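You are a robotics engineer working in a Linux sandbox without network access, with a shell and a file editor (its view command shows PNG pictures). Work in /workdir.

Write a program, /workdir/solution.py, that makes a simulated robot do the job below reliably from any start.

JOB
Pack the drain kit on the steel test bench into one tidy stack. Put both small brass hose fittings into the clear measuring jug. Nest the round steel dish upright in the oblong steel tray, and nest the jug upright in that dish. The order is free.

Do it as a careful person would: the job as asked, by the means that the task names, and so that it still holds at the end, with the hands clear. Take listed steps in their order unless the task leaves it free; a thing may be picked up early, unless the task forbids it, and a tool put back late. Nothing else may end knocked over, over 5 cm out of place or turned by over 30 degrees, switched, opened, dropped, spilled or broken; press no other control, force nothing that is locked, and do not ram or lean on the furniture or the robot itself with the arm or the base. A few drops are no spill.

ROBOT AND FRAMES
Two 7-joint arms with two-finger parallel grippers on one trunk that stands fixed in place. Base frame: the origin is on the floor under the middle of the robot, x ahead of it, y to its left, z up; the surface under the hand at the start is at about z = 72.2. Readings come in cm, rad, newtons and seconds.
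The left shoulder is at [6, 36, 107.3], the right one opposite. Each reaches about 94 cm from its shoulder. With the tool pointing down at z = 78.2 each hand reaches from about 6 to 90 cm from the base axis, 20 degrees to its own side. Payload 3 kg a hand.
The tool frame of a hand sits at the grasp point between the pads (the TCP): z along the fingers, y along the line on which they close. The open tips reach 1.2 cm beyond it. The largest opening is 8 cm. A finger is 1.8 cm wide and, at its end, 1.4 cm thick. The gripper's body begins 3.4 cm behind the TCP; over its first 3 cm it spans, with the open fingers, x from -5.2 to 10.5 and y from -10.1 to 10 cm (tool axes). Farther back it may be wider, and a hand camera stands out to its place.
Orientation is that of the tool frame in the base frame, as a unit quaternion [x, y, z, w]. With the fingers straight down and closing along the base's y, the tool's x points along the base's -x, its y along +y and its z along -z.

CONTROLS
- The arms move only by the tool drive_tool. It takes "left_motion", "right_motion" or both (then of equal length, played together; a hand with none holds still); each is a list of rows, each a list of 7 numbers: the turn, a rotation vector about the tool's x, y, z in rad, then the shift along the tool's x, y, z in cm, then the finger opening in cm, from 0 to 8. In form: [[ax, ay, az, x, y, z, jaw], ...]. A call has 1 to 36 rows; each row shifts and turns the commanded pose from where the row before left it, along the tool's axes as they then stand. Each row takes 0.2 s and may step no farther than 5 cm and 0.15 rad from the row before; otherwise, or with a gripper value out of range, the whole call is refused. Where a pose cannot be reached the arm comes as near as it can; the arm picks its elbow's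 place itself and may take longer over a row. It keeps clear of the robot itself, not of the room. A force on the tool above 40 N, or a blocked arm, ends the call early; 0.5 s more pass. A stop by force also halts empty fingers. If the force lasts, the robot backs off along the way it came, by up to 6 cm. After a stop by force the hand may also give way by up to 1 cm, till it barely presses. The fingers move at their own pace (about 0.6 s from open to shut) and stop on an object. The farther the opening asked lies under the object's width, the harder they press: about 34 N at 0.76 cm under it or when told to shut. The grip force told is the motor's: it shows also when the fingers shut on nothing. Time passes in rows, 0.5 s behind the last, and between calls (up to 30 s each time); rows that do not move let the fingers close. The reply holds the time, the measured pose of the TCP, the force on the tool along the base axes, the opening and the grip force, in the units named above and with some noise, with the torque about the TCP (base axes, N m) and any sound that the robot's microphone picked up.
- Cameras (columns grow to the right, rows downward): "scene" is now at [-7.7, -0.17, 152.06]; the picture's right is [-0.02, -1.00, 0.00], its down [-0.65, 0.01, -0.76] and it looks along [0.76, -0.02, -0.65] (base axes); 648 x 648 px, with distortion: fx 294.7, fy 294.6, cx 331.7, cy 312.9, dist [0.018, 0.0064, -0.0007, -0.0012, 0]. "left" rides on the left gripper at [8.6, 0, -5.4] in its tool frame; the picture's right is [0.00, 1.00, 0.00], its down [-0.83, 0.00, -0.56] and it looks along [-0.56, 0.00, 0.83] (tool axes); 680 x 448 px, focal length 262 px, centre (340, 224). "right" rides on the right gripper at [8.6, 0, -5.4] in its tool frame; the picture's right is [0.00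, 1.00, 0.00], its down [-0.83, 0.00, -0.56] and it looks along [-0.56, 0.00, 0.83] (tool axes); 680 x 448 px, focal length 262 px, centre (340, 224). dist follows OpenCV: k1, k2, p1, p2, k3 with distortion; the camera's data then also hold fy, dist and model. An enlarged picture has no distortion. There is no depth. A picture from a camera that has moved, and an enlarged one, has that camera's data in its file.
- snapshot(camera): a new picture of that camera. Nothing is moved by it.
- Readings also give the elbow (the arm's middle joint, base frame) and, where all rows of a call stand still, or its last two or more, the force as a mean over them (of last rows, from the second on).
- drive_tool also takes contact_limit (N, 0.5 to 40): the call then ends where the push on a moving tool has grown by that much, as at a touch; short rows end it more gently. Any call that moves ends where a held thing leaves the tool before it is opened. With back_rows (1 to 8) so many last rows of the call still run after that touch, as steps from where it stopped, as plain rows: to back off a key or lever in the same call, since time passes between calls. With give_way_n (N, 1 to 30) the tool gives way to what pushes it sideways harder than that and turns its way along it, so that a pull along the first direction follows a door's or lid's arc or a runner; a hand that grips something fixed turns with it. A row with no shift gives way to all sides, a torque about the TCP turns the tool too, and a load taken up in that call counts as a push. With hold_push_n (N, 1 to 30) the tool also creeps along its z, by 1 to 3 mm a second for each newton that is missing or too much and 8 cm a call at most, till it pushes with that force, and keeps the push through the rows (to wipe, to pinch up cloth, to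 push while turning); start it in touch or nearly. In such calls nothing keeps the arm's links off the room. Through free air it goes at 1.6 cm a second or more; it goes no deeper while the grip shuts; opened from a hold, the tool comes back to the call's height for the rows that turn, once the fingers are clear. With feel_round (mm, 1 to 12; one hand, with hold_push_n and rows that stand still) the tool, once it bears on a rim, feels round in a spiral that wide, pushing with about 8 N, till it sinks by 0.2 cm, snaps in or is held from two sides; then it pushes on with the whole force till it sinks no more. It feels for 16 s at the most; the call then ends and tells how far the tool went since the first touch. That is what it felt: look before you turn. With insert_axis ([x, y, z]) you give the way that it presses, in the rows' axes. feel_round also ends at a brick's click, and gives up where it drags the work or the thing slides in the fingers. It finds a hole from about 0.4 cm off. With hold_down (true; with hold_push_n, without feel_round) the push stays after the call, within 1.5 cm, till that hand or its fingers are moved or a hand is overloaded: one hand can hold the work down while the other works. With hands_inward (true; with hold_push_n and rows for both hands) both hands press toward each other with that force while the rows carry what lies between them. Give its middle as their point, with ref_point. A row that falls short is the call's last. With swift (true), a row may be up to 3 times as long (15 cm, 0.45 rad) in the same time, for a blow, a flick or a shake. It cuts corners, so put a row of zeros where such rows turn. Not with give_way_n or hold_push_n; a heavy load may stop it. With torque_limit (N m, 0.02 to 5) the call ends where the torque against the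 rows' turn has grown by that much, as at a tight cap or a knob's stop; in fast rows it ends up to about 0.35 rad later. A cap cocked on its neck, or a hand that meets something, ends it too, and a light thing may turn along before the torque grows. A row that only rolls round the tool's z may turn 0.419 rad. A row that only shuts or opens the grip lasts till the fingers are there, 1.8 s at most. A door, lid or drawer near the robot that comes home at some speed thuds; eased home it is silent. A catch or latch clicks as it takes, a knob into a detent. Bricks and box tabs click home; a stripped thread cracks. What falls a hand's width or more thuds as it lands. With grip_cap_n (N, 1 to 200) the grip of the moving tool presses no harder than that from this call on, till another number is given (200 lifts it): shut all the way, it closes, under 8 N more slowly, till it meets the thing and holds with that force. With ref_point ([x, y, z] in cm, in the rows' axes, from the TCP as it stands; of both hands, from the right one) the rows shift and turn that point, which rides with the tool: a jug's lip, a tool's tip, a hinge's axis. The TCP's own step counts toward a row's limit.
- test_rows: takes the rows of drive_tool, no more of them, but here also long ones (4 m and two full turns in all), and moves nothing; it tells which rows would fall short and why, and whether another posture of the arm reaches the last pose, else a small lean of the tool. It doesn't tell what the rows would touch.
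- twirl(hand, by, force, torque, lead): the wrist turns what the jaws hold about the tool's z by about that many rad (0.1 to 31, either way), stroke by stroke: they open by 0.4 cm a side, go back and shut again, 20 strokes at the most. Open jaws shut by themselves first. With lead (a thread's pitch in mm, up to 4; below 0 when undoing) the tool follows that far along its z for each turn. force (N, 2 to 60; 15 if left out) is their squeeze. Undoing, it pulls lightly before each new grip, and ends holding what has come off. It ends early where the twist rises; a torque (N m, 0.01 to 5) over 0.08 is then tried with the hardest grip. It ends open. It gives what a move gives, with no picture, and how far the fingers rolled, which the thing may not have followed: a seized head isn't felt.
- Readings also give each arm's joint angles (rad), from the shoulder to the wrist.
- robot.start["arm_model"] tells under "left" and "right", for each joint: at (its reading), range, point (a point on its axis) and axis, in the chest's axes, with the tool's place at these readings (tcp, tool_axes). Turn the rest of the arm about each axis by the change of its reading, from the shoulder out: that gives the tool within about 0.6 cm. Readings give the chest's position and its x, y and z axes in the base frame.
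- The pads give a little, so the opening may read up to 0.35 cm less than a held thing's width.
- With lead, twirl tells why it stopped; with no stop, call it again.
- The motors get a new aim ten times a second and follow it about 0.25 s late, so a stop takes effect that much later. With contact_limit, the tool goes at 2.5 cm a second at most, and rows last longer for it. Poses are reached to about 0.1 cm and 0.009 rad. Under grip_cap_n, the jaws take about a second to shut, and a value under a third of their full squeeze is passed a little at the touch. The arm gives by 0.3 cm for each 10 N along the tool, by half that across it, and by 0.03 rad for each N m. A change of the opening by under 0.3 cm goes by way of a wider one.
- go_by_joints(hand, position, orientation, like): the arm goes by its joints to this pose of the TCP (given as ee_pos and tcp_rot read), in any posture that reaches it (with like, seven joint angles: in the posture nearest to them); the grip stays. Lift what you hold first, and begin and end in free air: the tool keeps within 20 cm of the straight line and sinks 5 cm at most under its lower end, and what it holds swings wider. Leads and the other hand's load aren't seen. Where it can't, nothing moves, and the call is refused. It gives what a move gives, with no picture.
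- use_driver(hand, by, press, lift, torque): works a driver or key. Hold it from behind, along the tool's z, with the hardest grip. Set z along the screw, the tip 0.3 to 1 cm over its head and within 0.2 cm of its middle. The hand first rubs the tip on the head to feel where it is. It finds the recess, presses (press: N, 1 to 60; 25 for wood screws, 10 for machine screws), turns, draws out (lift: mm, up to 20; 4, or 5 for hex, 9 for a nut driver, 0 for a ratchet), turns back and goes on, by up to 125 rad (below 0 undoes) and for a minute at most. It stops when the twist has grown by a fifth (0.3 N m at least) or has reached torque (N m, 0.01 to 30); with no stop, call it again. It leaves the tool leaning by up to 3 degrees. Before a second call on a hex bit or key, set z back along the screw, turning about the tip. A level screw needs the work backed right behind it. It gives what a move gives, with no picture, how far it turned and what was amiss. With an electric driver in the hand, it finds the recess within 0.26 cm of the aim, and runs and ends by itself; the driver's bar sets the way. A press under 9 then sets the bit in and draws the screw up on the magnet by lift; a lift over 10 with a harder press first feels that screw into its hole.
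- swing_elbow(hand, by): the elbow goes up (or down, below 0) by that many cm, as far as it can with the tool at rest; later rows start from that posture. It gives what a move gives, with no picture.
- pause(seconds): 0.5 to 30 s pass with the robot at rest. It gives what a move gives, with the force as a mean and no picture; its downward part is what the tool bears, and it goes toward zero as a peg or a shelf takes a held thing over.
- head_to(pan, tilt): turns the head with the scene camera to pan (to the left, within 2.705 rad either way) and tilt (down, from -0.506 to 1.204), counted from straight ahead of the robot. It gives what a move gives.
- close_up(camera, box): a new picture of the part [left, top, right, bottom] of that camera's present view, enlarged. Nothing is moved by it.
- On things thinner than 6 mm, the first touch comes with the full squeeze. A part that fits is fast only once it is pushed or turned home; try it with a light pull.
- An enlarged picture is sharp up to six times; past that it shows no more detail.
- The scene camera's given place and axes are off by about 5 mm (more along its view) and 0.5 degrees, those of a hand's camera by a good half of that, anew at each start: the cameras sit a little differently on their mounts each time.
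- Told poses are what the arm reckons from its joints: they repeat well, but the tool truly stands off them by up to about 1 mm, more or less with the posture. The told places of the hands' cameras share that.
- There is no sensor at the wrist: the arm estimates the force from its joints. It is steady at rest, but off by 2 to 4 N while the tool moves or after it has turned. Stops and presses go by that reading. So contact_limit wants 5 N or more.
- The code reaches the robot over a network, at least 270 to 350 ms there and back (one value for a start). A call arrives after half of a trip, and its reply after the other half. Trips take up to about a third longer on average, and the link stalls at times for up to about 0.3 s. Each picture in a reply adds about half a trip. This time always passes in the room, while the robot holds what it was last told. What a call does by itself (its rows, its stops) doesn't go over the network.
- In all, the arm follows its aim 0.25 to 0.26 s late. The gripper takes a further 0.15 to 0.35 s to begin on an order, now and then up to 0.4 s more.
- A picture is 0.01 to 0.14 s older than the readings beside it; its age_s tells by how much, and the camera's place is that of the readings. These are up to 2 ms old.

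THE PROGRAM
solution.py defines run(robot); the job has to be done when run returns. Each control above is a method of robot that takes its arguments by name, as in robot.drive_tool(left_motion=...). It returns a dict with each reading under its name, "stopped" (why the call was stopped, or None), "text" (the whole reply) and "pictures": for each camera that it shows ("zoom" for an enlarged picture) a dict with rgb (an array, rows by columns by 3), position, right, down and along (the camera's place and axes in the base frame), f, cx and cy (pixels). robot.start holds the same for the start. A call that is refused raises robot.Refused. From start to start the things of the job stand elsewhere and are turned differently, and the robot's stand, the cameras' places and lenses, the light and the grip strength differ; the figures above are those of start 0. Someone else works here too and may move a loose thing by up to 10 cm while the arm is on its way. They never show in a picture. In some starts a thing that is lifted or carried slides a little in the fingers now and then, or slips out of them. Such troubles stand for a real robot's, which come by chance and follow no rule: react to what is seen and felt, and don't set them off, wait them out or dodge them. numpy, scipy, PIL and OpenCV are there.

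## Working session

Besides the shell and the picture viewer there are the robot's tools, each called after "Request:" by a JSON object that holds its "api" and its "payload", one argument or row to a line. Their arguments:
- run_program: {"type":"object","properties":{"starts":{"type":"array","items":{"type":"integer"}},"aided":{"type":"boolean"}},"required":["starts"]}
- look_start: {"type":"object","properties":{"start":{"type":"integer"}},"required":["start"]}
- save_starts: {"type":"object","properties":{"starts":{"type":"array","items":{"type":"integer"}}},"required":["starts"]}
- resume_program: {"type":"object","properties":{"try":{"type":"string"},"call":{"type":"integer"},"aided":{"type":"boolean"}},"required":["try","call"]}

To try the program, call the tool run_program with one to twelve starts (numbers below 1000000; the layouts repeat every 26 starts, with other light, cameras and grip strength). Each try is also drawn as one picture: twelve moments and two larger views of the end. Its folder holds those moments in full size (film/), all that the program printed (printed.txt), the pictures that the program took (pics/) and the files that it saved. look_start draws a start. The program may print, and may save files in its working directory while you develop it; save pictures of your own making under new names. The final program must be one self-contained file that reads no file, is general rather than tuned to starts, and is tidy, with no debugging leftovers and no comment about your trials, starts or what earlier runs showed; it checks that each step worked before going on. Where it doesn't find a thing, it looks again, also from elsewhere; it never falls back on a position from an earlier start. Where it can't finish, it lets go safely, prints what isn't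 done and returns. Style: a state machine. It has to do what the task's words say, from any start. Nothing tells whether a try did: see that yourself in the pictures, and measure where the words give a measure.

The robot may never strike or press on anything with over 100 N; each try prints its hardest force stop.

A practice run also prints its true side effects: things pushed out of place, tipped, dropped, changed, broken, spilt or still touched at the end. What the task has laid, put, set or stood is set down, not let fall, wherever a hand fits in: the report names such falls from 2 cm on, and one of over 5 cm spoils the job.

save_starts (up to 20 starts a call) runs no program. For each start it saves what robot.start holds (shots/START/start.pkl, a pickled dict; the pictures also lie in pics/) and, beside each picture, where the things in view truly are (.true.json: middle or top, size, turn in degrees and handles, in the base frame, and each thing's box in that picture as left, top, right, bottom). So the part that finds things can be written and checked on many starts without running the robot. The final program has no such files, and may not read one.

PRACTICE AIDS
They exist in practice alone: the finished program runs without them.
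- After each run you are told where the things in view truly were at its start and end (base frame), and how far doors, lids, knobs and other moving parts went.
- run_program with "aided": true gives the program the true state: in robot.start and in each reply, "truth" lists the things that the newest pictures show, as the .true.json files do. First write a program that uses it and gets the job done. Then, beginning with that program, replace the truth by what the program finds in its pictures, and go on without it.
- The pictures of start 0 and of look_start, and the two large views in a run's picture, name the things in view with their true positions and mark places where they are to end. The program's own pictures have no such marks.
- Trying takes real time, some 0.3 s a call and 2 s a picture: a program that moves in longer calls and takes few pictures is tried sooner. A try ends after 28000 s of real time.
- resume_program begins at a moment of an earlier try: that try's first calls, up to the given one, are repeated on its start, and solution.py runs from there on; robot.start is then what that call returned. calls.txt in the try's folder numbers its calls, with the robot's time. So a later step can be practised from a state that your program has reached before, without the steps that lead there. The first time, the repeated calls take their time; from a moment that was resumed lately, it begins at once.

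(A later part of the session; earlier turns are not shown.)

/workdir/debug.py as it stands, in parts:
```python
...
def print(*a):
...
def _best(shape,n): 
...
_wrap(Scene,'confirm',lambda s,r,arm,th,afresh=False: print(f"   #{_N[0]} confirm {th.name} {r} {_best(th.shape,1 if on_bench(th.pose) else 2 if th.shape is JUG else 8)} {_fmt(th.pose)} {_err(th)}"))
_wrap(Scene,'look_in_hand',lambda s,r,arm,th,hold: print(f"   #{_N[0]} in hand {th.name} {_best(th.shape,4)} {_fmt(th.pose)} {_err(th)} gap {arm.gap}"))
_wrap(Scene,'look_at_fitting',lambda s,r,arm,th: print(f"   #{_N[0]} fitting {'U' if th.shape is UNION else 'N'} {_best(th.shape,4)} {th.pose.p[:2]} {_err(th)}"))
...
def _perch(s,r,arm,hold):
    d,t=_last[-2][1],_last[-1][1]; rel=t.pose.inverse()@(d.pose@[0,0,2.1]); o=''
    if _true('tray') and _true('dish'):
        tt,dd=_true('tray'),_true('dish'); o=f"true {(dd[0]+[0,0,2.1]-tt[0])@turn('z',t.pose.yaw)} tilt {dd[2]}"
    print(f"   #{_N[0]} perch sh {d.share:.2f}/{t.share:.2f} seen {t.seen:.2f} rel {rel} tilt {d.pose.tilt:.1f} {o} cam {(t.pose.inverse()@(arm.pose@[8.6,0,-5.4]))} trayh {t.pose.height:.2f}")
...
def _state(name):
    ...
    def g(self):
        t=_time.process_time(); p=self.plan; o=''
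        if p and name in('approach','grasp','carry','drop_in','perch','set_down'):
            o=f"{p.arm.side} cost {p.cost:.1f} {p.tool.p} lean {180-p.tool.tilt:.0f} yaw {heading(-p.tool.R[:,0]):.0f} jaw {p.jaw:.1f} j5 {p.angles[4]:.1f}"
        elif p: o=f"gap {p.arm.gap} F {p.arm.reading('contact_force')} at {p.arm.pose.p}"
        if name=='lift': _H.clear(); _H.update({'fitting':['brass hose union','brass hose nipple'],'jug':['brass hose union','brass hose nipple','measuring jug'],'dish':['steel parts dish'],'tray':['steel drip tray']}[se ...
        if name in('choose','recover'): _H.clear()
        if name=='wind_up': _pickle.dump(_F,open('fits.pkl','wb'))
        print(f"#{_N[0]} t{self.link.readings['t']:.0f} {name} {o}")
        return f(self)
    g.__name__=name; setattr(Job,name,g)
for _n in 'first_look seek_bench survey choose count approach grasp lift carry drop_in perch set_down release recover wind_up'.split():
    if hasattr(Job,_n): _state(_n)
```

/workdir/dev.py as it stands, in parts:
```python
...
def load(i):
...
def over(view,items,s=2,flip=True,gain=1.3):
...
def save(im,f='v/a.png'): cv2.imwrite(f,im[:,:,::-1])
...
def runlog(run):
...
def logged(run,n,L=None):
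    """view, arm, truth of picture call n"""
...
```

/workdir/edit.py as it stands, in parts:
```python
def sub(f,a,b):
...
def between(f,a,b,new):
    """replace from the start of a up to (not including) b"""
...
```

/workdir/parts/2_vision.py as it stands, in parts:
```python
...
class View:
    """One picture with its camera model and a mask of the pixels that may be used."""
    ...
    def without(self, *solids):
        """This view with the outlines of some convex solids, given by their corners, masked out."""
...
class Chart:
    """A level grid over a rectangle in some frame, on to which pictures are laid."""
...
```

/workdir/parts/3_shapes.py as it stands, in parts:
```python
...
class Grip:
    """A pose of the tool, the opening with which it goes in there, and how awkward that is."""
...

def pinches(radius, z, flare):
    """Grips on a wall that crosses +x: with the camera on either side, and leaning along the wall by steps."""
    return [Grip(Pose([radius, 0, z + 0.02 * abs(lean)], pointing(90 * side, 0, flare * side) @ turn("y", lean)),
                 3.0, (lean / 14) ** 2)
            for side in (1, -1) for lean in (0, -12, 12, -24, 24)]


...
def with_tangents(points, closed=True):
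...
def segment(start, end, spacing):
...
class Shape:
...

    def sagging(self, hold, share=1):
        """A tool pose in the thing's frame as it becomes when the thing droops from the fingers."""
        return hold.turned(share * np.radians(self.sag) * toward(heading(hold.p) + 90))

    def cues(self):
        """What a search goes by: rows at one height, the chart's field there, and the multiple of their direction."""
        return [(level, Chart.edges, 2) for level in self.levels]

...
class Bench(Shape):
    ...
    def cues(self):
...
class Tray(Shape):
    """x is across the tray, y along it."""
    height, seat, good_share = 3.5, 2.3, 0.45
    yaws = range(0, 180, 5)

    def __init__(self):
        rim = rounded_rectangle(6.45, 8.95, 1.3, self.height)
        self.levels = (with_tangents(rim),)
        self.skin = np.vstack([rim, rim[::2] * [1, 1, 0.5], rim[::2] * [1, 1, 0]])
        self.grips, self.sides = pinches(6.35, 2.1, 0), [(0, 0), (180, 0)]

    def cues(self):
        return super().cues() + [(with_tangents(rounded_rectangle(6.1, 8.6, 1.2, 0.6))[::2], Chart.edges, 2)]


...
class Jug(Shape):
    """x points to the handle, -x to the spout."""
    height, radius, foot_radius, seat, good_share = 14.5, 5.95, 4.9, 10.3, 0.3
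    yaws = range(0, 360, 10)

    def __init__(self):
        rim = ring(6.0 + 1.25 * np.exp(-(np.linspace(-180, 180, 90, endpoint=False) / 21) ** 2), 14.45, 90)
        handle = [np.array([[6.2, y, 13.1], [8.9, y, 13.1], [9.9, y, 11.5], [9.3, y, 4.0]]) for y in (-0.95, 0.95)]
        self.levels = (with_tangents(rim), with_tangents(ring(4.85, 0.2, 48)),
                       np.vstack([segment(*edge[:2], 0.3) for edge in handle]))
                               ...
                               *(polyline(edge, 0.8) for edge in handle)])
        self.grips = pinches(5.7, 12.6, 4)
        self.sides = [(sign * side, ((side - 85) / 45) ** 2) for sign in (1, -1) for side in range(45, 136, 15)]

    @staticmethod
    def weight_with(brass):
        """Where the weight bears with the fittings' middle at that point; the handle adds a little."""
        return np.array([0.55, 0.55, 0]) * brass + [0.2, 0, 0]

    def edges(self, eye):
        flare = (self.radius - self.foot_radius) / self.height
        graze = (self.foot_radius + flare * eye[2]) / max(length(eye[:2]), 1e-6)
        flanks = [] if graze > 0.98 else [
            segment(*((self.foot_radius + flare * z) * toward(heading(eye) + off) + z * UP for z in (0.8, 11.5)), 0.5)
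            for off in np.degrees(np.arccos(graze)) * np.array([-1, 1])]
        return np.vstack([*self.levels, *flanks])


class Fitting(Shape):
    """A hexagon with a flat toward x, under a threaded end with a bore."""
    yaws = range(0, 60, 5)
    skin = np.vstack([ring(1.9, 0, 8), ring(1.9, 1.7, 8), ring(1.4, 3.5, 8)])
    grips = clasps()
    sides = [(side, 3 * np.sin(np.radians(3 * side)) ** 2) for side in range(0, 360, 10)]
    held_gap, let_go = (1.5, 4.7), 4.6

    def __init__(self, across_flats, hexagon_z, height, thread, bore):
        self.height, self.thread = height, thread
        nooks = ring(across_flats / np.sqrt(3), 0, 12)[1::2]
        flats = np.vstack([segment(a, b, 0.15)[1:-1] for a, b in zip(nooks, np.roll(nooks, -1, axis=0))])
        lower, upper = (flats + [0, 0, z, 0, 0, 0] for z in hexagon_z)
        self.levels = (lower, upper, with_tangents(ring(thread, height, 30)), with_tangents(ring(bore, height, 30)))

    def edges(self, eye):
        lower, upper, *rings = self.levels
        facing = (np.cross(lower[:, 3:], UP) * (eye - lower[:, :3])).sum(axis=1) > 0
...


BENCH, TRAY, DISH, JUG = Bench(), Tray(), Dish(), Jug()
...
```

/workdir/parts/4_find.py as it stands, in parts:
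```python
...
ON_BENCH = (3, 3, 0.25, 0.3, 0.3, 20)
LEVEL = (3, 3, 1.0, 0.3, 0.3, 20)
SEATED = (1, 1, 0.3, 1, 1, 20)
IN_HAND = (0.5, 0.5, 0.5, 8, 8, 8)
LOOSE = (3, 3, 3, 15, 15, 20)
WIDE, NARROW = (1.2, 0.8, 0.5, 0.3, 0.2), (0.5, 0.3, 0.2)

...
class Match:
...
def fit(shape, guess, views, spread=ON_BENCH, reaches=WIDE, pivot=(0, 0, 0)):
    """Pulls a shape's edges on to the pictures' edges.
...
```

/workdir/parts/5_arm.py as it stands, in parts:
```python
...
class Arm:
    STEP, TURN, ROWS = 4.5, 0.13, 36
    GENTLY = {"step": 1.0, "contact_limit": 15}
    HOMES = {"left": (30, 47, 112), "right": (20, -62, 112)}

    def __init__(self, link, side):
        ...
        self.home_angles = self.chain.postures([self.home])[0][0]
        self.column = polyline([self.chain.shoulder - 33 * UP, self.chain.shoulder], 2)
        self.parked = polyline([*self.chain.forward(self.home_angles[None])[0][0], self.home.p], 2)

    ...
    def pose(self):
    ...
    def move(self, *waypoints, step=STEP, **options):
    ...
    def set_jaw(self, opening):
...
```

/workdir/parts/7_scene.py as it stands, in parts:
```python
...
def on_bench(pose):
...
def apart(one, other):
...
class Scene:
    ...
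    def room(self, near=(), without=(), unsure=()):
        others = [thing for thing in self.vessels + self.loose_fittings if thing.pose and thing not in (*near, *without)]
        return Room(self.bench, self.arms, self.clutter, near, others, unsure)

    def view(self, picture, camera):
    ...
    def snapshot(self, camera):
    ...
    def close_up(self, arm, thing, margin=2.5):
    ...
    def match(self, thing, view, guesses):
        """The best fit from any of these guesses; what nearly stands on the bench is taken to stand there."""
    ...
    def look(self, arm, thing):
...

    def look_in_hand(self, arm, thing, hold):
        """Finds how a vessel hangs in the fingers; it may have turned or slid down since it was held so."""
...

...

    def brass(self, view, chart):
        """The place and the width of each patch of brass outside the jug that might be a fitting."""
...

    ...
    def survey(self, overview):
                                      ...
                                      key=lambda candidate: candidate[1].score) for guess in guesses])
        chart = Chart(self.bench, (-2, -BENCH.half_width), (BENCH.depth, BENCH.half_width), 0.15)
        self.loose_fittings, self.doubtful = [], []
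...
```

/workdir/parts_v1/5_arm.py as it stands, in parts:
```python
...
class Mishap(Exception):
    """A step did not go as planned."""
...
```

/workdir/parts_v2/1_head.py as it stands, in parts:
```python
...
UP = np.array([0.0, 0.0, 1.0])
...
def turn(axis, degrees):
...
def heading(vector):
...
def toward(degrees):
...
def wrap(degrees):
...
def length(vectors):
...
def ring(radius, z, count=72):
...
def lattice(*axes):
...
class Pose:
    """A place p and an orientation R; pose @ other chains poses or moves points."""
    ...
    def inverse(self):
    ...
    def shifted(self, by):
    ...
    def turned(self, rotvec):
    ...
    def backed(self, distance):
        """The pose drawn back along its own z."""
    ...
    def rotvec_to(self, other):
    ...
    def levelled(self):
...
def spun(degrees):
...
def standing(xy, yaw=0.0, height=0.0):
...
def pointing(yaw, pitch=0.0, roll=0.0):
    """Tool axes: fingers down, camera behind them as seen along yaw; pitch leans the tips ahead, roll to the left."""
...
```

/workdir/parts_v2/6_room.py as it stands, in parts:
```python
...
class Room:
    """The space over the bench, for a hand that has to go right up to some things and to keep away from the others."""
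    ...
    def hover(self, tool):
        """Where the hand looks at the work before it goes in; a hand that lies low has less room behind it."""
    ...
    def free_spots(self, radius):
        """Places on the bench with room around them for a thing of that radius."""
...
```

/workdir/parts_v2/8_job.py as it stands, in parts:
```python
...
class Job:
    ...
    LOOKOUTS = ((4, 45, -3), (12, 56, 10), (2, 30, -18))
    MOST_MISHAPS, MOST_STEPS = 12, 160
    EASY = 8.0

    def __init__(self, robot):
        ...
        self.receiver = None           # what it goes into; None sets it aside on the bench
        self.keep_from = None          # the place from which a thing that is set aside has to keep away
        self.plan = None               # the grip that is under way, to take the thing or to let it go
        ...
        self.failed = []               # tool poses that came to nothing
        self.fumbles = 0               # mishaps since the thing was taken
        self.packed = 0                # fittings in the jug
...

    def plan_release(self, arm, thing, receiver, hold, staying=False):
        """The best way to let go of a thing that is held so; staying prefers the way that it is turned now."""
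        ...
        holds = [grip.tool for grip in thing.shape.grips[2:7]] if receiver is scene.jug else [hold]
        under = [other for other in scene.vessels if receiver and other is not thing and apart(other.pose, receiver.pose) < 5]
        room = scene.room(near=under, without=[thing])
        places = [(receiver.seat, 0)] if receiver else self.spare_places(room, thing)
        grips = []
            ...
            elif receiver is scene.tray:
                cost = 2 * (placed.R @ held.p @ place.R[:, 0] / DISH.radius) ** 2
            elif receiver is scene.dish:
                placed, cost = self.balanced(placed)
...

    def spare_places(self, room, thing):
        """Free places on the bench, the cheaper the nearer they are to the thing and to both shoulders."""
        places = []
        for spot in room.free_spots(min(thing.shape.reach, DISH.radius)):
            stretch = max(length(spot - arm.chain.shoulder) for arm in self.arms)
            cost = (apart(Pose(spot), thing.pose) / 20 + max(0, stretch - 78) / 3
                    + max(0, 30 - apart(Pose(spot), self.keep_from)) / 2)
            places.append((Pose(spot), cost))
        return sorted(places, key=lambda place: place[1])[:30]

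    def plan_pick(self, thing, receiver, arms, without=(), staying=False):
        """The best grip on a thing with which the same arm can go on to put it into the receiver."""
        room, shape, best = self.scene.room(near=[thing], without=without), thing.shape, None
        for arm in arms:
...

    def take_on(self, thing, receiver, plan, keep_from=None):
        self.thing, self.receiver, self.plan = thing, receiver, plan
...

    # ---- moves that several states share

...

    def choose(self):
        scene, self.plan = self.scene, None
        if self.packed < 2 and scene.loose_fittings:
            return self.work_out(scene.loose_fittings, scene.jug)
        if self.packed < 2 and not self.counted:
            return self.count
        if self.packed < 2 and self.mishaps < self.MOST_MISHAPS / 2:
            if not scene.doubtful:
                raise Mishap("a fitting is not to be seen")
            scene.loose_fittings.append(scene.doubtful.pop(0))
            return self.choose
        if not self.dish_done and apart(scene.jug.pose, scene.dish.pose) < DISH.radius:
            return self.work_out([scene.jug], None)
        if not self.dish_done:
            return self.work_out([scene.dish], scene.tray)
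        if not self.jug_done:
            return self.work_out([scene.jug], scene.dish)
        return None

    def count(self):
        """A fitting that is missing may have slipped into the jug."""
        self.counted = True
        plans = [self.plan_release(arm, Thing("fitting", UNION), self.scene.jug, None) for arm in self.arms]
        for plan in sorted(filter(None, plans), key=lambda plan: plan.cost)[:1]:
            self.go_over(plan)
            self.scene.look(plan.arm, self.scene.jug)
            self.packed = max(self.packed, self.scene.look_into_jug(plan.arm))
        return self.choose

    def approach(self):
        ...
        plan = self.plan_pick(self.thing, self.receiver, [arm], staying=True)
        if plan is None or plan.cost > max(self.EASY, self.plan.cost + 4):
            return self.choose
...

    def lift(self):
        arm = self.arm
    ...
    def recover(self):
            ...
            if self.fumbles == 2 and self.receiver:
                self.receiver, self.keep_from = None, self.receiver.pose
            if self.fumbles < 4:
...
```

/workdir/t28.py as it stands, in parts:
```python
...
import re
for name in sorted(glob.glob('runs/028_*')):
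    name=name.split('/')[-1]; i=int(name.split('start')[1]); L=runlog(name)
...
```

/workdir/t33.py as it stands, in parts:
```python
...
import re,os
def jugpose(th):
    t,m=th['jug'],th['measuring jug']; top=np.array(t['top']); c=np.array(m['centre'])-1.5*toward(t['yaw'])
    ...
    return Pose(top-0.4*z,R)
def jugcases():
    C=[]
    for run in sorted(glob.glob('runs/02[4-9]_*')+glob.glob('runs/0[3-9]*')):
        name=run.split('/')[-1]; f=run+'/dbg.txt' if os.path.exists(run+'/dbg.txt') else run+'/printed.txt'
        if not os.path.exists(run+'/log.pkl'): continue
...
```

```bash
cd /workdir && cat > t34.py <<'E'
from dev import *
C=[]
for a,b,vd,tp,tR,g,Pp,PR,fp,fR,tt in pickle.load(open('jugs.pkl','rb')):
    v=View.__new__(View); v.__dict__.update(vd); C.append((a,b,v,Pose(tp,tR),g,Pose(Pp,PR),Pose(fp,fR),tt))
def trial(f,label,show=False):
    E=[]; t0=time.time()
    for name,n,v,tool,gap,P,first,tt in C:
        lean=abs(np.degrees(np.arcsin(first.R[2,0])))
        h=Pose([*(5.65*toward(heading(first.p)))[:2],12.6+0.02*lean],first.R)
        m=f(v,tool,h); e=m.pose.p-P.p
        E.append([length(e[:2]),e[2],np.degrees(length(np.cross(m.pose.R[:,2],P.R[:,2]))),abs(wrap(m.pose.yaw-P.yaw)),m.share])
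        if show and (E[-1][0]>0.45 or abs(e[2])>0.3): print('  ',name,n,np.array(E[-1]))
    E=np.array(E); print(label,'mean',E.mean(0),'sd',E.std(0),'max',abs(E).max(0)[:4],'minshare',E[:,4].min().round(2),f'{(time.time()-t0)/len(C):.2f}s')
def old(v,tool,h):
    return max((fit(JUG,tool@h.inverse(),[v],IN_HAND,r,h.p) for r in (WIDE[1:],NARROW)),key=lambda m:m.share)
def multi(turns=(0,-6,6,-12,12),slides=(0,1),sp=IN_HAND,rr=((0.6,0.4,0.3,0.2),),shape=JUG,pen=0.0):
    def f(v,tool,h):
        G=[(h.shifted(s*UP)@Pose(R=turn('y',a)),abs(a)) for a in turns for s in slides]
        return max(((fit(shape,tool@g.inverse(),[v],sp,r,g.p),a) for g,a in G for r in rr),key=lambda m:m[0].share-pen*m[1])[0]
    return f
if __name__=='__main__':
    trial(old,'old',True)
    trial(multi(),'multi',True)
    trial(multi(sp=(.2,.2,.5,8,8,8)),'multi .2',True)
    trial(multi(sp=(.2,.2,.5,4,4,8)),'multi .2 4',True)
    trial(multi(rr=(NARROW,)),'narrow',True)
E
python t34.py
```

```text
   024_start0 103 [0.46 0.18 1.01 3.58 0.52]
   024_start0 106 [0.29 0.88 1.09 1.97 0.35]
   024_start7 159 [0.28 0.32 0.89 2.61 0.53]
   025_start16 94 [ 0.31 -0.55  2.24  0.09  0.32]
   025_start4 128 [0.13 0.38 0.67 2.14 0.41]
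   028_start10 80 [0.37 0.45 0.28 2.88 0.43]
   028_start11 100 [0.54 0.09 1.09 1.   0.47]
   028_start11 104 [0.44 0.39 1.08 0.2  0.46]
   028_start24 196 [ 2.36 -0.05 10.78  6.98  0.3 ]
   028_start3 96 [ 0.5  -0.14  3.    4.4   0.29]
   028_start6 121 [0.58 0.15 2.11 5.28 0.57]
   028_start6 125 [0.39 0.81 0.16 5.5  0.33]
   028_start8 77 [0.27 0.34 0.77 1.96 0.41]
   028_start9 97 [0.74 1.74 2.54 5.07 0.32]
   028_start9 101 [0.73 1.62 3.29 5.11 0.31]
old mean [0.38 0.26 1.38 2.66 0.46] sd [0.36 0.41 1.72 2.02 0.09] max [ 2.36  1.74 10.78  6.98] minshare 0.29 0.05s
   024_start0 103 [0.46 0.18 1.01 3.58 0.52]
   024_start7 159 [0.28 0.32 0.89 1.98 0.53]
   025_start16 66 [ 1.3  -0.08  5.82  0.47  0.33]
   028_start11 100 [0.54 0.09 1.09 1.   0.47]
   028_start11 104 [0.44 0.39 1.08 0.2  0.46]
   028_start24 196 [0.61 0.76 2.94 5.93 0.43]
   028_start3 96 [ 0.85 -1.17  5.25  4.4   0.33]
   028_start3 101 [0.3  0.45 0.23 4.3  0.45]
   028_start6 121 [0.58 0.14 2.08 3.6  0.57]
   028_start8 77 [0.35 0.4  0.62 1.93 0.46]
   028_start9 101 [0.46 0.61 1.74 0.73 0.34]
multi mean [0.34 0.14 1.25 2.39 0.48] sd [0.23 0.28 1.16 1.75 0.08] max [1.3  1.17 5.82 5.93] minshare 0.33 0.35s
   024_start7 159 [0.29 0.33 0.82 2.4  0.52]
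   025_start16 66 [ 1.29 -0.06  5.82  0.01  0.33]
   025_start16 68 [ 1.35 -0.71  5.12  1.08  0.36]
   028_start11 100 [0.54 0.08 1.29 1.48 0.46]
   028_start11 104 [0.45 0.4  1.15 3.61 0.46]
   028_start3 96 [ 0.85 -1.18  4.99  4.38  0.34]
   028_start3 101 [0.3  0.49 0.11 3.27 0.45]
   028_start6 121 [0.58 0.15 2.09 4.54 0.55]
   028_start6 125 [ 0.54 -0.16  1.56  1.29  0.38]
   028_start8 77 [0.36 0.4  0.67 3.52 0.49]
   028_start9 101 [0.87 1.41 5.69 2.35 0.35]
multi .2 mean [0.37 0.11 1.41 2.16 0.46] sd [0.29 0.36 1.47 1.4  0.08] max [1.35 1.41 5.82 5.08] minshare 0.33 0.38s
   024_start0 103 [0.49 0.2  2.31 1.23 0.47]
   024_start7 159 [0.29 0.33 0.82 2.4  0.52]
   025_start16 66 [ 1.31 -0.05  5.91  0.26  0.32]
   025_start16 68 [ 1.35 -0.71  5.12  1.1   0.36]
   028_start11 100 [0.54 0.08 1.29 1.48 0.46]
   028_start11 104 [0.44 0.39 1.09 3.91 0.44]
   028_start24 196 [0.61 0.76 2.97 6.42 0.42]
   028_start3 96 [ 0.25 -0.54  0.52  3.55  0.39]
   028_start6 121 [0.59 0.15 2.17 0.94 0.52]
   028_start6 125 [ 0.53 -0.12  1.71  1.61  0.37]
   028_start8 77 [0.35 0.4  0.66 3.5  0.49]
   028_start9 101 [1.23 2.19 5.99 3.89 0.35]
multi .2 4 mean [0.39 0.18 1.47 2.11 0.47] sd [0.3  0.4  1.38 1.64 0.07] max [1.35 2.19 5.99 6.42] minshare 0.32 0.44s
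   024_start0 103 [0.46 0.19 1.06 3.31 0.51]
   024_start7 159 [0.28 0.32 0.89 2.61 0.53]
   025_start16 66 [ 1.51 -1.09  5.86  2.52  0.35]
   025_start16 94 [ 0.33 -0.87  2.59  0.62  0.31]
   025_start4 128 [0.33 0.38 2.27 6.06 0.34]
   028_start10 80 [0.37 0.45 0.28 2.88 0.43]
   028_start11 100 [0.54 0.05 1.29 1.01 0.49]
   028_start11 104 [0.44 0.39 1.09 0.18 0.46]
   028_start24 196 [0.61 0.77 2.88 6.37 0.42]
   028_start3 96 [ 0.79 -1.17  3.26  3.46  0.37]
   028_start6 121 [0.58 0.14 2.09 3.61 0.58]
   028_start8 77 [0.27 0.34 0.77 1.96 0.41]
   028_start9 101 [0.37 0.5  1.1  0.02 0.36]
narrow mean [0.36 0.11 1.26 2.37 0.47] sd [0.24 0.37 1.02 1.86 0.08] max [1.51 1.17 5.86 6.86] minshare 0.31 0.28s
```

```bash
cd /workdir && cat > t35.py <<'E'
exec(open('t34.py').read().split("def trial")[0])
ims=[]
for name,n,v,tool,gap,P,first,tt in C:
    if (name,n) in (('025_start16',66),('028_start9',101),('028_start24',196),('028_start6',121)):
        im=over(v,[(JUG,P)],1.2); ims.append(cv2.resize(im,(900,int(900*im.shape[0]/im.shape[1]))))
H=max(i.shape[0] for i in ims); ims=[np.pad(i,((0,H-i.shape[0]),(0,0),(0,0))) for i in ims]
save(np.vstack([np.hstack(ims[:2]),np.hstack(ims[2:])]))
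E
python t35.py
```

```text
(no output)
```

View /workdir/v/a.png

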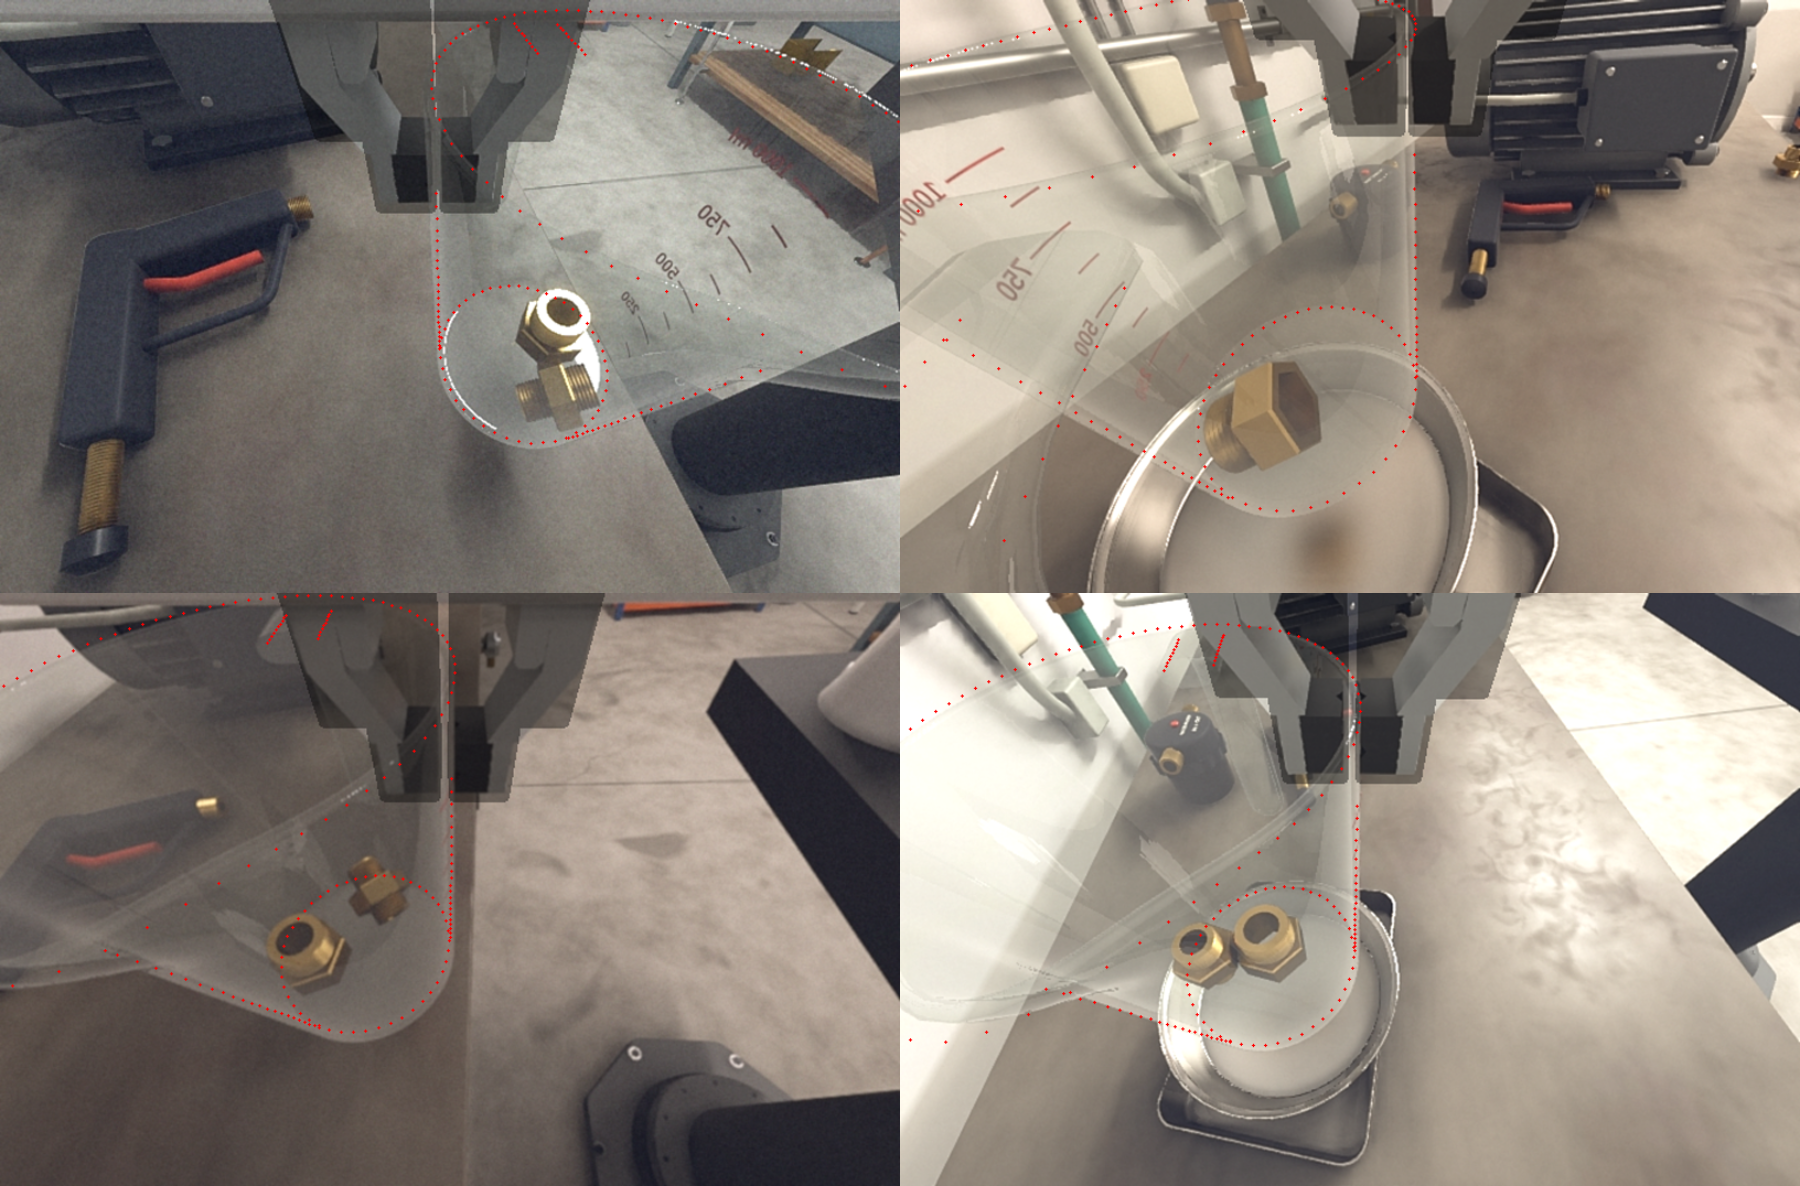

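```bash
cd /workdir && cat > t36.py <<'E'
exec(open('t34.py').read().split("if __name__")[0])
exec("def jugpose"+open('t33.py').read().split("def jugpose")[1].split("def jugcases")[0])
import re
H=[]
for run in sorted(glob.glob('runs/028_*')):
    name=run.split('/')[-1]; L=runlog(name); k=0
    for line in open(run+'/dbg.txt'):
        m=re.match(r'\s+#(\d+) confirm jug True.*72.2 \] y',line)
        if m and k<5:
            n=int(m.group(1)); v,arm,T=logged(name,n,L)
            if 'jug' in T and T['jug']['top'][2]<72.7: H.append((v,standing(T['jug']['top'],T['jug']['yaw']))); k+=1
class J(Jug):
    def __init__(s,fr=4.85,fz=0.2,f0=4.9,f1=5.95,rr=6.0,rz=14.45,amp=1.25,wid=21,pw=2,back=1):
        super().__init__(); a=np.linspace(-180,180,90,endpoint=False)
        s.foot_radius,s.radius,s.back=f0,f1,back
        s.levels=(with_tangents(ring(rr+amp*np.exp(-abs(a/wid)**pw),rz,90)),with_tangents(ring(fr,fz,48)),s.levels[2])
    def edges(s,eye):
        E=Jug.edges(s,eye)
        if s.back<1 and length(eye[:2])>s.foot_radius+0.075*eye[2]:
            foot=E[:,2]<0.5; E=E[~foot|(E[:,:2]@eye[:2]>s.back*5*length(eye[:2]))]
        return E
def score(k):
    sh=J(**k)
    A=[fit(sh,P,[v],(.15,.15,.15,1,1,3),NARROW) for name,n,v,tool,gap,P,first,tt in C]; B=[fit(sh,P,[v],(.2,.2,.05,.3,.3,3),NARROW) for v,P in H]
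    return np.mean([m.share for m in A]),np.mean([m.share for m in B])
if __name__=='__main__':
    k=dict(fr=4.85,fz=0.2,f0=4.9,f1=5.95,rr=6.0,rz=14.45,amp=1.25,wid=21,pw=2); st=dict(fr=.1,fz=.1,f0=.07,f1=.07,rr=.07,rz=.07,amp=.15,wid=3,pw=.4)
    best=score(k); print(len(H),best)
    for it in range(2):
        for p in k:
            for sg in(1,-1):
                moved=False
                while True:
                    k2={**k,p:k[p]+sg*st[p]}; s=score(k2)
                    if sum(s)>sum(best)+0.001: k,best,moved=k2,s,True
                    else: break
                if moved: break
        print({a:round(b,2) for a,b in k.items()},best,flush=True)
E
time python t36.py
```

```text
47 (np.float64(0.43543426291336784), np.float64(0.449770077146596))
{'fr': 4.95, 'fz': 0.3, 'f0': 4.9, 'f1': 5.95, 'rr': 6.0, 'rz': 14.52, 'amp': 0.8, 'wid': 18, 'pw': 2.4} (np.float64(0.5187102333910557), np.float64(0.5010744641890787))
{'fr': 4.95, 'fz': 0.3, 'f0': 4.9, 'f1': 5.95, 'rr': 6.0, 'rz': 14.52, 'amp': 0.8, 'wid': 18, 'pw': 2.4} (np.float64(0.5187102333910557), np.float64(0.5010744641890787))
real	1m42.477s
user	1m39.552s
sys	0m3.079s
```

```bash
cd /workdir && cat > t37.py <<'E'
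exec(open('t36.py').read().split("\nif __name__")[0].replace("pw=2,back=1","pw=2,back=1,dz=0").replace("**pw),rz,90)","**pw),rz+dz*np.exp(-abs(a/wid)**pw),90)"))
k={'fr': 4.95, 'fz': 0.3, 'f0': 4.9, 'f1': 5.95, 'rr': 6.0, 'rz': 14.5, 'amp': 0.8, 'wid': 18, 'pw': 2}
for e in({},dict(amp=1.2,dz=-.3),dict(amp=1.2,dz=.3),dict(amp=1.2,dz=-.6),dict(amp=1.2,wid=14),dict(amp=1.0,wid=16),dict(fz=0.1,fr=4.9),dict(fz=0.4,fr=5.0),dict(back=0),dict(back=-.5)): print(e,np.array(score({**k,**e})))
for e in({},dict(back=0)):
    sh=J(**k,**e)
    trial(multi(shape=sh),'multi',True)
    trial(multi(shape=sh,pen=0.004,slides=(0,0.7,1.4)),'multi pen',True)
    trial(multi(shape=sh,pen=0.004,slides=(0,0.7,1.4),sp=(.2,.2,.5,4,4,8)),'multi pen tight',True)
E
time python t37.py
```

```text
{} [0.51 0.5 ]
{'amp': 1.2, 'dz': -0.3} [0.52 0.5 ]
{'amp': 1.2, 'dz': 0.3} [0.52 0.5 ]
{'amp': 1.2, 'dz': -0.6} [0.52 0.5 ]
{'amp': 1.2, 'wid': 14} [0.52 0.5 ]
{'amp': 1.0, 'wid': 16} [0.52 0.5 ]
{'fz': 0.1, 'fr': 4.9} [0.47 0.48]
{'fz': 0.4, 'fr': 5.0} [0.48 0.46]
{'back': 0} [0.58 0.53]
{'back': -0.5} [0.55 0.5 ]
   025_start16 66 [ 1.57 -1.15  6.43  1.05  0.39]
   025_start16 94 [ 0.47 -0.95  4.11  1.7   0.35]
   028_start10 80 [0.38 0.42 0.35 3.04 0.54]
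   028_start11 100 [0.48 0.03 1.09 0.75 0.55]
   028_start24 196 [0.6  0.69 3.16 7.18 0.47]
   028_start3 96 [ 0.98 -1.24  6.35  3.95  0.35]
   028_start6 121 [0.46 0.02 1.13 5.64 0.59]
   028_start9 101 [0.53 0.82 2.49 1.49 0.42]
multi mean [0.32 0.02 1.23 2.52 0.53] sd [0.27 0.38 1.48 1.93 0.09] max [1.57 1.24 6.43 7.18] minshare 0.34 0.45s
   025_start16 66 [ 0.13 -1.16  1.53  0.81  0.35]
   025_start16 94 [ 0.47 -0.94  3.53  1.58  0.37]
   028_start10 80 [0.38 0.42 0.35 3.04 0.54]
   028_start11 100 [0.48 0.03 1.09 0.75 0.55]
   028_start3 96 [ 0.99 -1.25  6.34  4.02  0.35]
   028_start6 121 [0.46 0.02 1.13 5.64 0.59]
multi pen mean [ 0.26 -0.03  0.98  2.44  0.54] sd [0.16 0.34 1.11 1.86 0.09] max [0.99 1.25 6.34 6.89] minshare 0.34 0.63s
   025_start16 66 [ 0.12 -1.12  1.5   0.58  0.34]
   025_start16 68 [ 0.54 -0.23  3.45  2.26  0.36]
   028_start10 80 [0.37 0.41 0.36 3.03 0.54]
   028_start11 100 [0.48 0.01 1.22 1.42 0.51]
   028_start3 96 [ 0.54 -1.08  1.91  0.95  0.32]
   028_start3 101 [0.27 0.42 0.36 3.56 0.41]
   028_start6 121 [0.5  0.08 1.93 4.44 0.51]
multi pen tight mean [0.26 0.01 0.92 2.07 0.52] sd [0.13 0.29 0.66 1.46 0.09] max [0.54 1.12 3.45 5.62] minshare 0.32 0.57s
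   024_start0 103 [0.38 0.37 0.21 2.84 0.58]
   025_start16 66 [ 1.57 -1.14  6.41  1.03  0.49]
   025_start16 68 [1.4  0.   6.72 2.25 0.41]
   025_start4 128 [0.08 0.31 0.9  4.26 0.51]
   028_start11 100 [0.48 0.03 1.1  0.8  0.57]
   028_start11 104 [0.41 0.34 0.96 0.26 0.55]
   028_start24 159 [0.15 0.39 0.42 1.91 0.68]
   028_start24 196 [0.09 0.71 0.31 6.75 0.48]
   028_start3 96 [ 0.65 -0.25  4.08  4.45  0.4 ]
   028_start3 101 [0.26 0.41 0.44 4.6  0.6 ]
   028_start6 121 [0.47 0.03 1.21 5.68 0.71]
   028_start8 77 [0.3  0.32 0.47 2.67 0.6 ]
multi mean [0.33 0.09 1.13 2.46 0.6 ] sd [0.3  0.27 1.47 2.   0.09] max [1.57 1.14 6.72 7.06] minshare 0.38 0.41s
   024_start0 103 [0.38 0.37 0.21 2.84 0.58]
   025_start16 68 [ 0.23 -0.65  1.48  1.68  0.42]
   025_start16 94 [ 0.29 -0.81  2.33  0.16  0.4 ]
   025_start4 128 [0.08 0.31 0.9  4.26 0.51]
   028_start11 100 [0.48 0.03 1.1  0.8  0.57]
   028_start24 159 [0.15 0.39 0.43 2.44 0.68]
   028_start3 96 [ 0.65 -0.25  4.08  4.45  0.4 ]
   028_start3 101 [0.26 0.41 0.44 4.6  0.6 ]
   028_start6 121 [0.51 0.07 1.87 5.43 0.7 ]
   028_start8 77 [0.3  0.32 0.47 2.67 0.6 ]
multi pen mean [0.27 0.04 0.91 2.5  0.61] sd [0.13 0.24 0.87 1.89 0.09] max [0.65 0.81 4.08 6.06] minshare 0.4 0.46s
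   024_start0 103 [0.39 0.32 0.28 3.36 0.58]
   025_start16 68 [ 0.21 -0.66  1.15  1.28  0.41]
   025_start16 94 [ 0.26 -0.79  1.81  0.55  0.41]
   025_start4 128 [0.11 0.34 0.64 2.07 0.49]
   028_start10 80 [0.38 0.42 0.41 3.15 0.6 ]
   028_start11 100 [0.49 0.   1.27 1.45 0.52]
   028_start24 159 [0.15 0.39 0.42 1.54 0.69]
   028_start24 196 [0.56 0.71 2.86 6.75 0.46]
   028_start3 96 [ 0.65 -0.25  4.02  4.06  0.39]
   028_start3 101 [0.26 0.42 0.28 3.81 0.58]
   028_start6 121 [0.51 0.08 1.94 4.57 0.65]
   028_start8 77 [0.3  0.32 0.5  2.84 0.59]
multi pen tight mean [0.28 0.08 0.98 2.69 0.59] sd [0.13 0.26 0.85 1.72 0.09] max [0.65 0.79 4.02 6.75] minshare 0.39 0.57s
real	2m41.385s
user	2m38.056s
sys	0m3.304s
```

```bash
cd /workdir && python - <<'E'
from edit import *
# shapes
sub('3_shapes.py','''def pinches(radius, z, flare):
    """Grips on a wall that crosses +x: with the camera on either side, and leaning along the wall by steps."""
    return [Grip(Pose([radius, 0, z + 0.02 * abs(lean)], pointing(90 * side, 0, flare * side) @ turn("y", lean)),
                 3.0, (lean / 14) ** 2)
''','''def pinches(radius, z, flare, easy_lean=14, side_turn=0):
    """Grips on a wall that crosses +x: with the camera on either side, and leaning along the wall by steps."""
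    return [Grip(spun(side_turn) @ Pose([radius, 0, z + 0.02 * abs(lean)], pointing(90 * side, 0, flare * side) @ turn("y", lean)),
                 3.0, (lean / easy_lean) ** 2)
''')
between('3_shapes.py','''    def sagging(self''','''    def cues(self):
        """What''','''    def sagging(self, hold):
        """A tool pose in the thing's frame as it becomes when the thing droops from the fingers."""
        return hold.turned(np.radians(self.sag) * toward(heading(hold.p) + 90))

''')
sub('3_shapes.py','''    height, seat, good_share = 3.5, 2.3, 0.45
''','''    height, seat, sag, good_share = 3.5, 2.3, 6.0, 0.45
''')
sub('3_shapes.py','''        self.grips, self.sides = pinches(6.35, 2.1, 0), [(0, 0), (180, 0)]
''','''        self.grips, self.sides = pinches(6.35, 2.0, 0) + pinches(8.85, 2.0, 0, side_turn=90), [(0, 0), (180, 0)]
''')
sub('3_shapes.py','''ring(6.0 + 1.25 * np.exp(-(np.linspace(-180, 180, 90, endpoint=False) / 21) ** 2), 14.45, 90)''','''ring(6.0 + 1.2 * np.exp(-(np.linspace(-180, 180, 90, endpoint=False) / 15) ** 2), self.height, 90)''')
sub('3_shapes.py','''ring(4.85, 0.2, 48)''','''ring(4.95, 0.3, 48)''')
sub('3_shapes.py','''pinches(5.7, 12.6, 4)''','''pinches(5.6, 12.25, 4, easy_lean=11)''')
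between('3_shapes.py','''        flanks = [] if graze''','''

class Fitting''','''        if graze > 0.98:
            return np.vstack(self.levels)
        rim, foot, handle = self.levels
        flanks = [segment(*((self.foot_radius + flare * z) * toward(heading(eye) + off) + z * UP for z in (0.8, 11.5)), 0.5)
                  for off in np.degrees(np.arccos(graze)) * np.array([-1, 1])]
        return np.vstack([rim, foot[foot[:, :2] @ eye[:2] > 0], handle, *flanks])
''')
# scene
between('7_scene.py','''    def look_in_hand(self''','''    def brass(self''','''    @staticmethod
    def fit_in_hand(arm, thing, hold, view):
        """A vessel may have drooped, swung about the pads or slid down since it was held so."""
        def merit(match):
            found = match.pose.inverse() @ arm.pose
            return match.share - 0.25 * length(hold.rotvec_to(found)) - 0.03 * length(found.p - hold.p)

        changes = np.vstack([lattice([0], (0, -2, 2, -6, 6, -12, 12), (0, 0.7, 1.4)), lattice((-2, 2, -5, 5), [0], [0])])
        holds = [hold.shifted(slide * UP) @ Pose(R=turn("xy", (droop, swing))) for droop, swing, slide in changes]
        best = max((fit(thing.shape, arm.pose @ held.inverse(), [view], IN_HAND, CLOSE, held.p) for held in holds), key=merit)
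        if best.share < 0.75 * thing.shape.good_share:
            raise Mishap(f"the {thing.name} does not hang in the hand as it should")
        thing.pose = best.pose

    def look_in_hand(self, arm, thing, hold):
        thing.pose = arm.pose @ hold.inverse()
        self.fit_in_hand(arm, thing, hold, self.close_up(arm, thing))
        risen = (thing.pose @ hold.p - arm.pose.p) @ UP
        thing.pose = thing.pose.shifted(-max(0, risen - 0.3) * UP)

    def perch_for(self, arm, hold):
        """The tool pose that sets the held dish level on the middle of the tray, both measured in one picture."""
        view = self.snapshot(arm.side)
        self.fit_in_hand(arm, self.dish, hold, view)
        tray = fit(TRAY, self.tray.pose, [view.without(self.dish.skin)], ON_BENCH, CLOSE)
        if tray.share < 0.35:
            raise Mishap("the tray does not show under the dish")
        return Pose(tray.pose.p + TRAY.seat * UP, self.dish.pose.levelled().R) @ self.dish.pose.inverse() @ arm.pose

''')
sub('4_find.py','''LEVEL = (3, 3, 1.0, 0.3, 0.3, 20)
''','')
sub('4_find.py','''WIDE, NARROW = (1.2, 0.8, 0.5, 0.3, 0.2), (0.5, 0.3, 0.2)''','''WIDE, CLOSE, NARROW = (1.2, 0.8, 0.5, 0.3, 0.2), (0.6, 0.4, 0.3, 0.2), (0.5, 0.3, 0.2)''')
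sub('7_scene.py','''        chart = Chart(self.bench, (-2, -BENCH.half_width), (BENCH.depth, BENCH.half_width), 0.15)''','''        chart = Chart(self.bench, (-2, -BENCH.half_width), (BENCH.depth - 6, BENCH.half_width), 0.15)''')
# job
sub('8_job.py','''    EASY = 8.0
''','''    EASY_COST, EASY_REACH = 8.0, 84.5
''')
sub('8_job.py','''        self.fumbles = 0 ''','''        self.fetched = []              # vessels that were brought nearer
        self.fumbles = 0 ''')
sub('8_job.py','''        under = [other for other in scene.vessels if receiver and other is not thing and apart(other.pose, receiver.pose) < 5]
        room = scene.room(near=under, without=[thing])
''','''        room = scene.room(near=scene.stacked_with(receiver) if receiver else [], without=[thing])
''')
sub('8_job.py','''                cost = 2 * (placed.R @ held.p @ place.R[:, 0] / DISH.radius) ** 2
''','''                cost = self.across_tray(placed @ held)
''')
sub('8_job.py','''    def plan_release(self''','''    def across_tray(self, tool):
        """The dish is centred best with both the fingers and the camera toward an end of the tray. Gives a cost."""
        fingers, camera = self.scene.tray.pose.inverse() @ tool @ [[0, 0, 0], Arm.CAMERA]
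        return 1.5 * (fingers[0] / length(fingers[:2])) ** 2 + 3 * (camera[0] / length(camera[:2])) ** 4

    def plan_release(self''')
sub('5_arm.py','''    GENTLY = ''','''    CAMERA = (8.6, 0, -5.4)
    GENTLY = ''')
sub('7_scene.py','''        others = [thing for thing in self.vessels + self.loose_fittings if thing.pose and thing not in (*near, *without)]
        return Room(self.bench, self.arms, self.clutter, near, others, unsure)
''','''        things = [thing for thing in self.vessels + self.loose_fittings if thing.pose and thing not in without]
        return Room(self.bench, self.arms, self.clutter, [thing for thing in things if thing in near],
                    [thing for thing in things if thing not in near], unsure)

    def stacked_with(self, thing):
        return [thing] + [vessel for vessel in self.vessels if apart(vessel.pose, thing.pose) < 5]
''')
sub('8_job.py','''self.scene.room(near=[thing], without=without), thing.shape''','''self.scene.room(near=self.scene.stacked_with(thing), without=without), thing.shape''')
between('8_job.py','''    def spare_places(self''','''    def plan_pick(self''','''    def spare_places(self, room, thing):
        """Free places on the bench: near the thing and both shoulders, but away from what it has to make room for."""
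        places = []
        for spot in map(Pose, room.free_spots(min(thing.shape.reach, DISH.radius))):
            stretch = max(apart(spot, arm.base) for arm in self.arms)
            closeness = sum(max(0, distance - apart(spot, place)) for place, distance in self.keep_from)
            places.append((spot, apart(spot, thing.pose) / 20 + max(0, stretch - 72) / 3 + closeness / 2))
        return sorted(places, key=lambda place: place[1])[:30]

''')
sub('5_arm.py','''        self.column = ''','''        self.base = Pose(self.chain.shoulder)
        self.column = ''')
sub('8_job.py','''        self.keep_from = None          # the place from which a thing that is set aside has to keep away''','''        self.keep_from = []            # places and distances that a thing that is set aside should keep''')
between('8_job.py','''    def take_on(self''','''    # ---- moves that''','''    def stretch(self, *things):
        """How far the better arm has to reach out to get at all of these things."""
        return min(max(apart(arm.base, thing.pose) for thing in things) for arm in self.arms)

    def take_on(self, thing, receiver, plan, keep_from=None):
        others = [(vessel.pose, 20) for vessel in self.scene.vessels if vessel is not thing]
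        self.keep_from = [(keep_from, 30)] if keep_from else others
        self.thing, self.receiver, self.plan, self.fumbles = thing, receiver, plan, 0
        print(f"the {plan.arm.side} hand takes the {thing.name} to the {receiver.name if receiver else 'side'}")
        return self.approach

    def fetch(self, *things):
        """Takes on bringing one of these vessels nearer, the farthest first; gives None if none will do."""
        for thing in sorted(things, key=self.stretch, reverse=True):
            if thing in self.scene.vessels and self.fetched.count(thing) < 2 and len(self.scene.stacked_with(thing)) == 1:
                plan = self.plan_pick(thing, None, self.arms)
                if plan:
                    self.fetched.append(thing)
                    return self.take_on(thing, None, plan)
        return None

    def make_room(self, thing, cost):
        """Takes on setting aside a vessel that makes a thing hard to grip; gives None if none does."""
        for blocker in (self.scene.jug, self.scene.dish):
            if blocker is not thing and on_bench(blocker.pose) and apart(blocker.pose, thing.pose) < 27:
                freed = self.plan_pick(thing, None, self.arms, without=[blocker])
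                aside = freed and freed.cost + 4 < cost and self.plan_pick(blocker, None, self.arms)
                if aside:
                    return self.take_on(blocker, None, aside, keep_from=thing.pose)
        return None

    def work_out(self, things, receiver):
        """Takes on the easiest of some things, or first what makes that easier; gives None if no hand can get at them."""
        plans = [(self.plan_pick(thing, receiver, self.arms), thing) for thing in things]
        plan, thing = min(plans, key=lambda entry: entry[0].cost if entry[0] else np.inf)
        cost = plan.cost if plan else np.inf
        far = receiver and self.stretch(thing, receiver) > self.EASY_REACH
        state = (far and self.fetch(thing, receiver)) or (cost > self.EASY_COST and self.make_room(thing, cost))
        if state or plan:
            return state or self.take_on(thing, receiver, plan)
        plan = receiver and self.plan_pick(thing, None, self.arms)
        return plan and (self.fetch(receiver) or self.take_on(thing, None, plan))

''')
between('8_job.py','''    def choose(self):''','''    def count(self):''','''    def choose(self):
        scene, self.plan = self.scene, None
        if self.packed < 2 and self.mishaps < 0.7 * self.MOST_MISHAPS:
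            return self.choose_fitting
        if not self.dish_done:
            jug_in_the_way = apart(scene.jug.pose, scene.dish.pose) < DISH.radius
            state = self.work_out([scene.jug], None) if jug_in_the_way else self.work_out([scene.dish], scene.tray)
        elif not self.jug_done:
            state = self.work_out([scene.jug], scene.dish)
        else:
            return None
        if not state:
            self.stackings += 2
            raise Mishap("no hand can get at the vessel that comes next")
        return state

    def choose_fitting(self):
        """Goes for the plain fittings first; where one is missing, looks into the jug and then at lesser brass."""
        scene = self.scene
        state = scene.loose_fittings and self.work_out(scene.loose_fittings, scene.jug)
        if state or not self.counted:
            return state or self.count
        if not scene.doubtful:
            raise Mishap("a fitting is not to be seen, or out of reach")
        scene.loose_fittings.append(scene.doubtful.pop(0))
        return self.choose

''')
between('8_job.py','''        if plan is None or plan.cost > max(self.EASY,''','''    def lift(self):''','''        if plan is None or plan.cost > max(self.EASY_COST, self.plan.cost + 4):
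            return self.choose
        self.plan = plan
        settled = length(plan.hover.p - arm.pose.p) < 5 and length(arm.pose.rotvec_to(plan.hover)) < 0.7
        return self.close_in if settled else self.approach

    def close_in(self):
        """Stops just short of the thing and looks once more: it may have been moved meanwhile."""
        arm, plan, before = self.arm, self.plan, self.thing.pose
        arm.jaw = plan.jaw
        arm.move(plan.hover, plan.tool.backed(4.5), **Arm.GENTLY)
        self.scene.look(arm, self.thing)
        shift = (self.thing.pose.p - before.p) * [1, 1, 0]
        if length(shift) > 0.6:
            arm.move(plan.hover, **Arm.GENTLY)
            return self.approach
        plan.tool = plan.tool.shifted(shift)
        return self.grasp

    def grasp(self):
        arm, low, high = self.arm, *self.thing.shape.held_gap
        try:
            arm.move(self.plan.tool.backed(4.0), self.plan.tool, **Arm.GENTLY)
        except Mishap:
            if not self.has_fitting or length(arm.pose.p - self.plan.tool.p) > 0.8:
                raise
        arm.set_jaw(0)
        if not low < arm.gap < high:
            raise Mishap(f"the fingers did not close on the {self.thing.name}")
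        self.hold = self.thing.shape.sagging(self.thing.pose.inverse() @ arm.pose)
        return self.lift

''')
sub('8_job.py','''self.receiver, self.keep_from = None, self.receiver.pose''','''self.receiver, self.keep_from = None, [(self.receiver.pose, 25)]''')
sub('8_job.py','''MOST_MISHAPS, MOST_STEPS = 12, 160''','''MOST_MISHAPS, MOST_STEPS = 14, 240''')
sub('7_scene.py','''        return [thing] + [vessel for vessel in self.vessels if apart(vessel.pose, thing.pose) < 5]''','''        return [thing] + [vessel for vessel in self.vessels if vessel is not thing and apart(vessel.pose, thing.pose) < 5]''')
sub('/workdir/debug.py',"'first_look seek_bench survey choose count approach grasp","'first_look seek_bench survey choose count approach close_in grasp")
sub('/workdir/debug.py',"d,t=_last[-2][1],_last[-1][1]; rel","d,t=Match(s.dish.pose,max(m.share for _,m in _last[-26:-1]),1),_last[-1][1]; rel")
sub('/workdir/debug.py',"in hand {th.name} {_best(th.shape,4)}","in hand {th.name} {_best(th.shape,25)}")
sub('/workdir/debug.py',"        print(f\"#{_N[0]} t{","        if name=='first_look':\n            _pickle.dump({k:v for k,v in self.link.readings.items() if k!='pictures'},open('start.pkl','wb')); o=str([a.mount_error.p for a in self.arms])\n        print(f\"#{_N[0]} t{")
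E
./build.sh; grep -n "EASY\b" parts/*.py
```

```text
1702 solution.py
```

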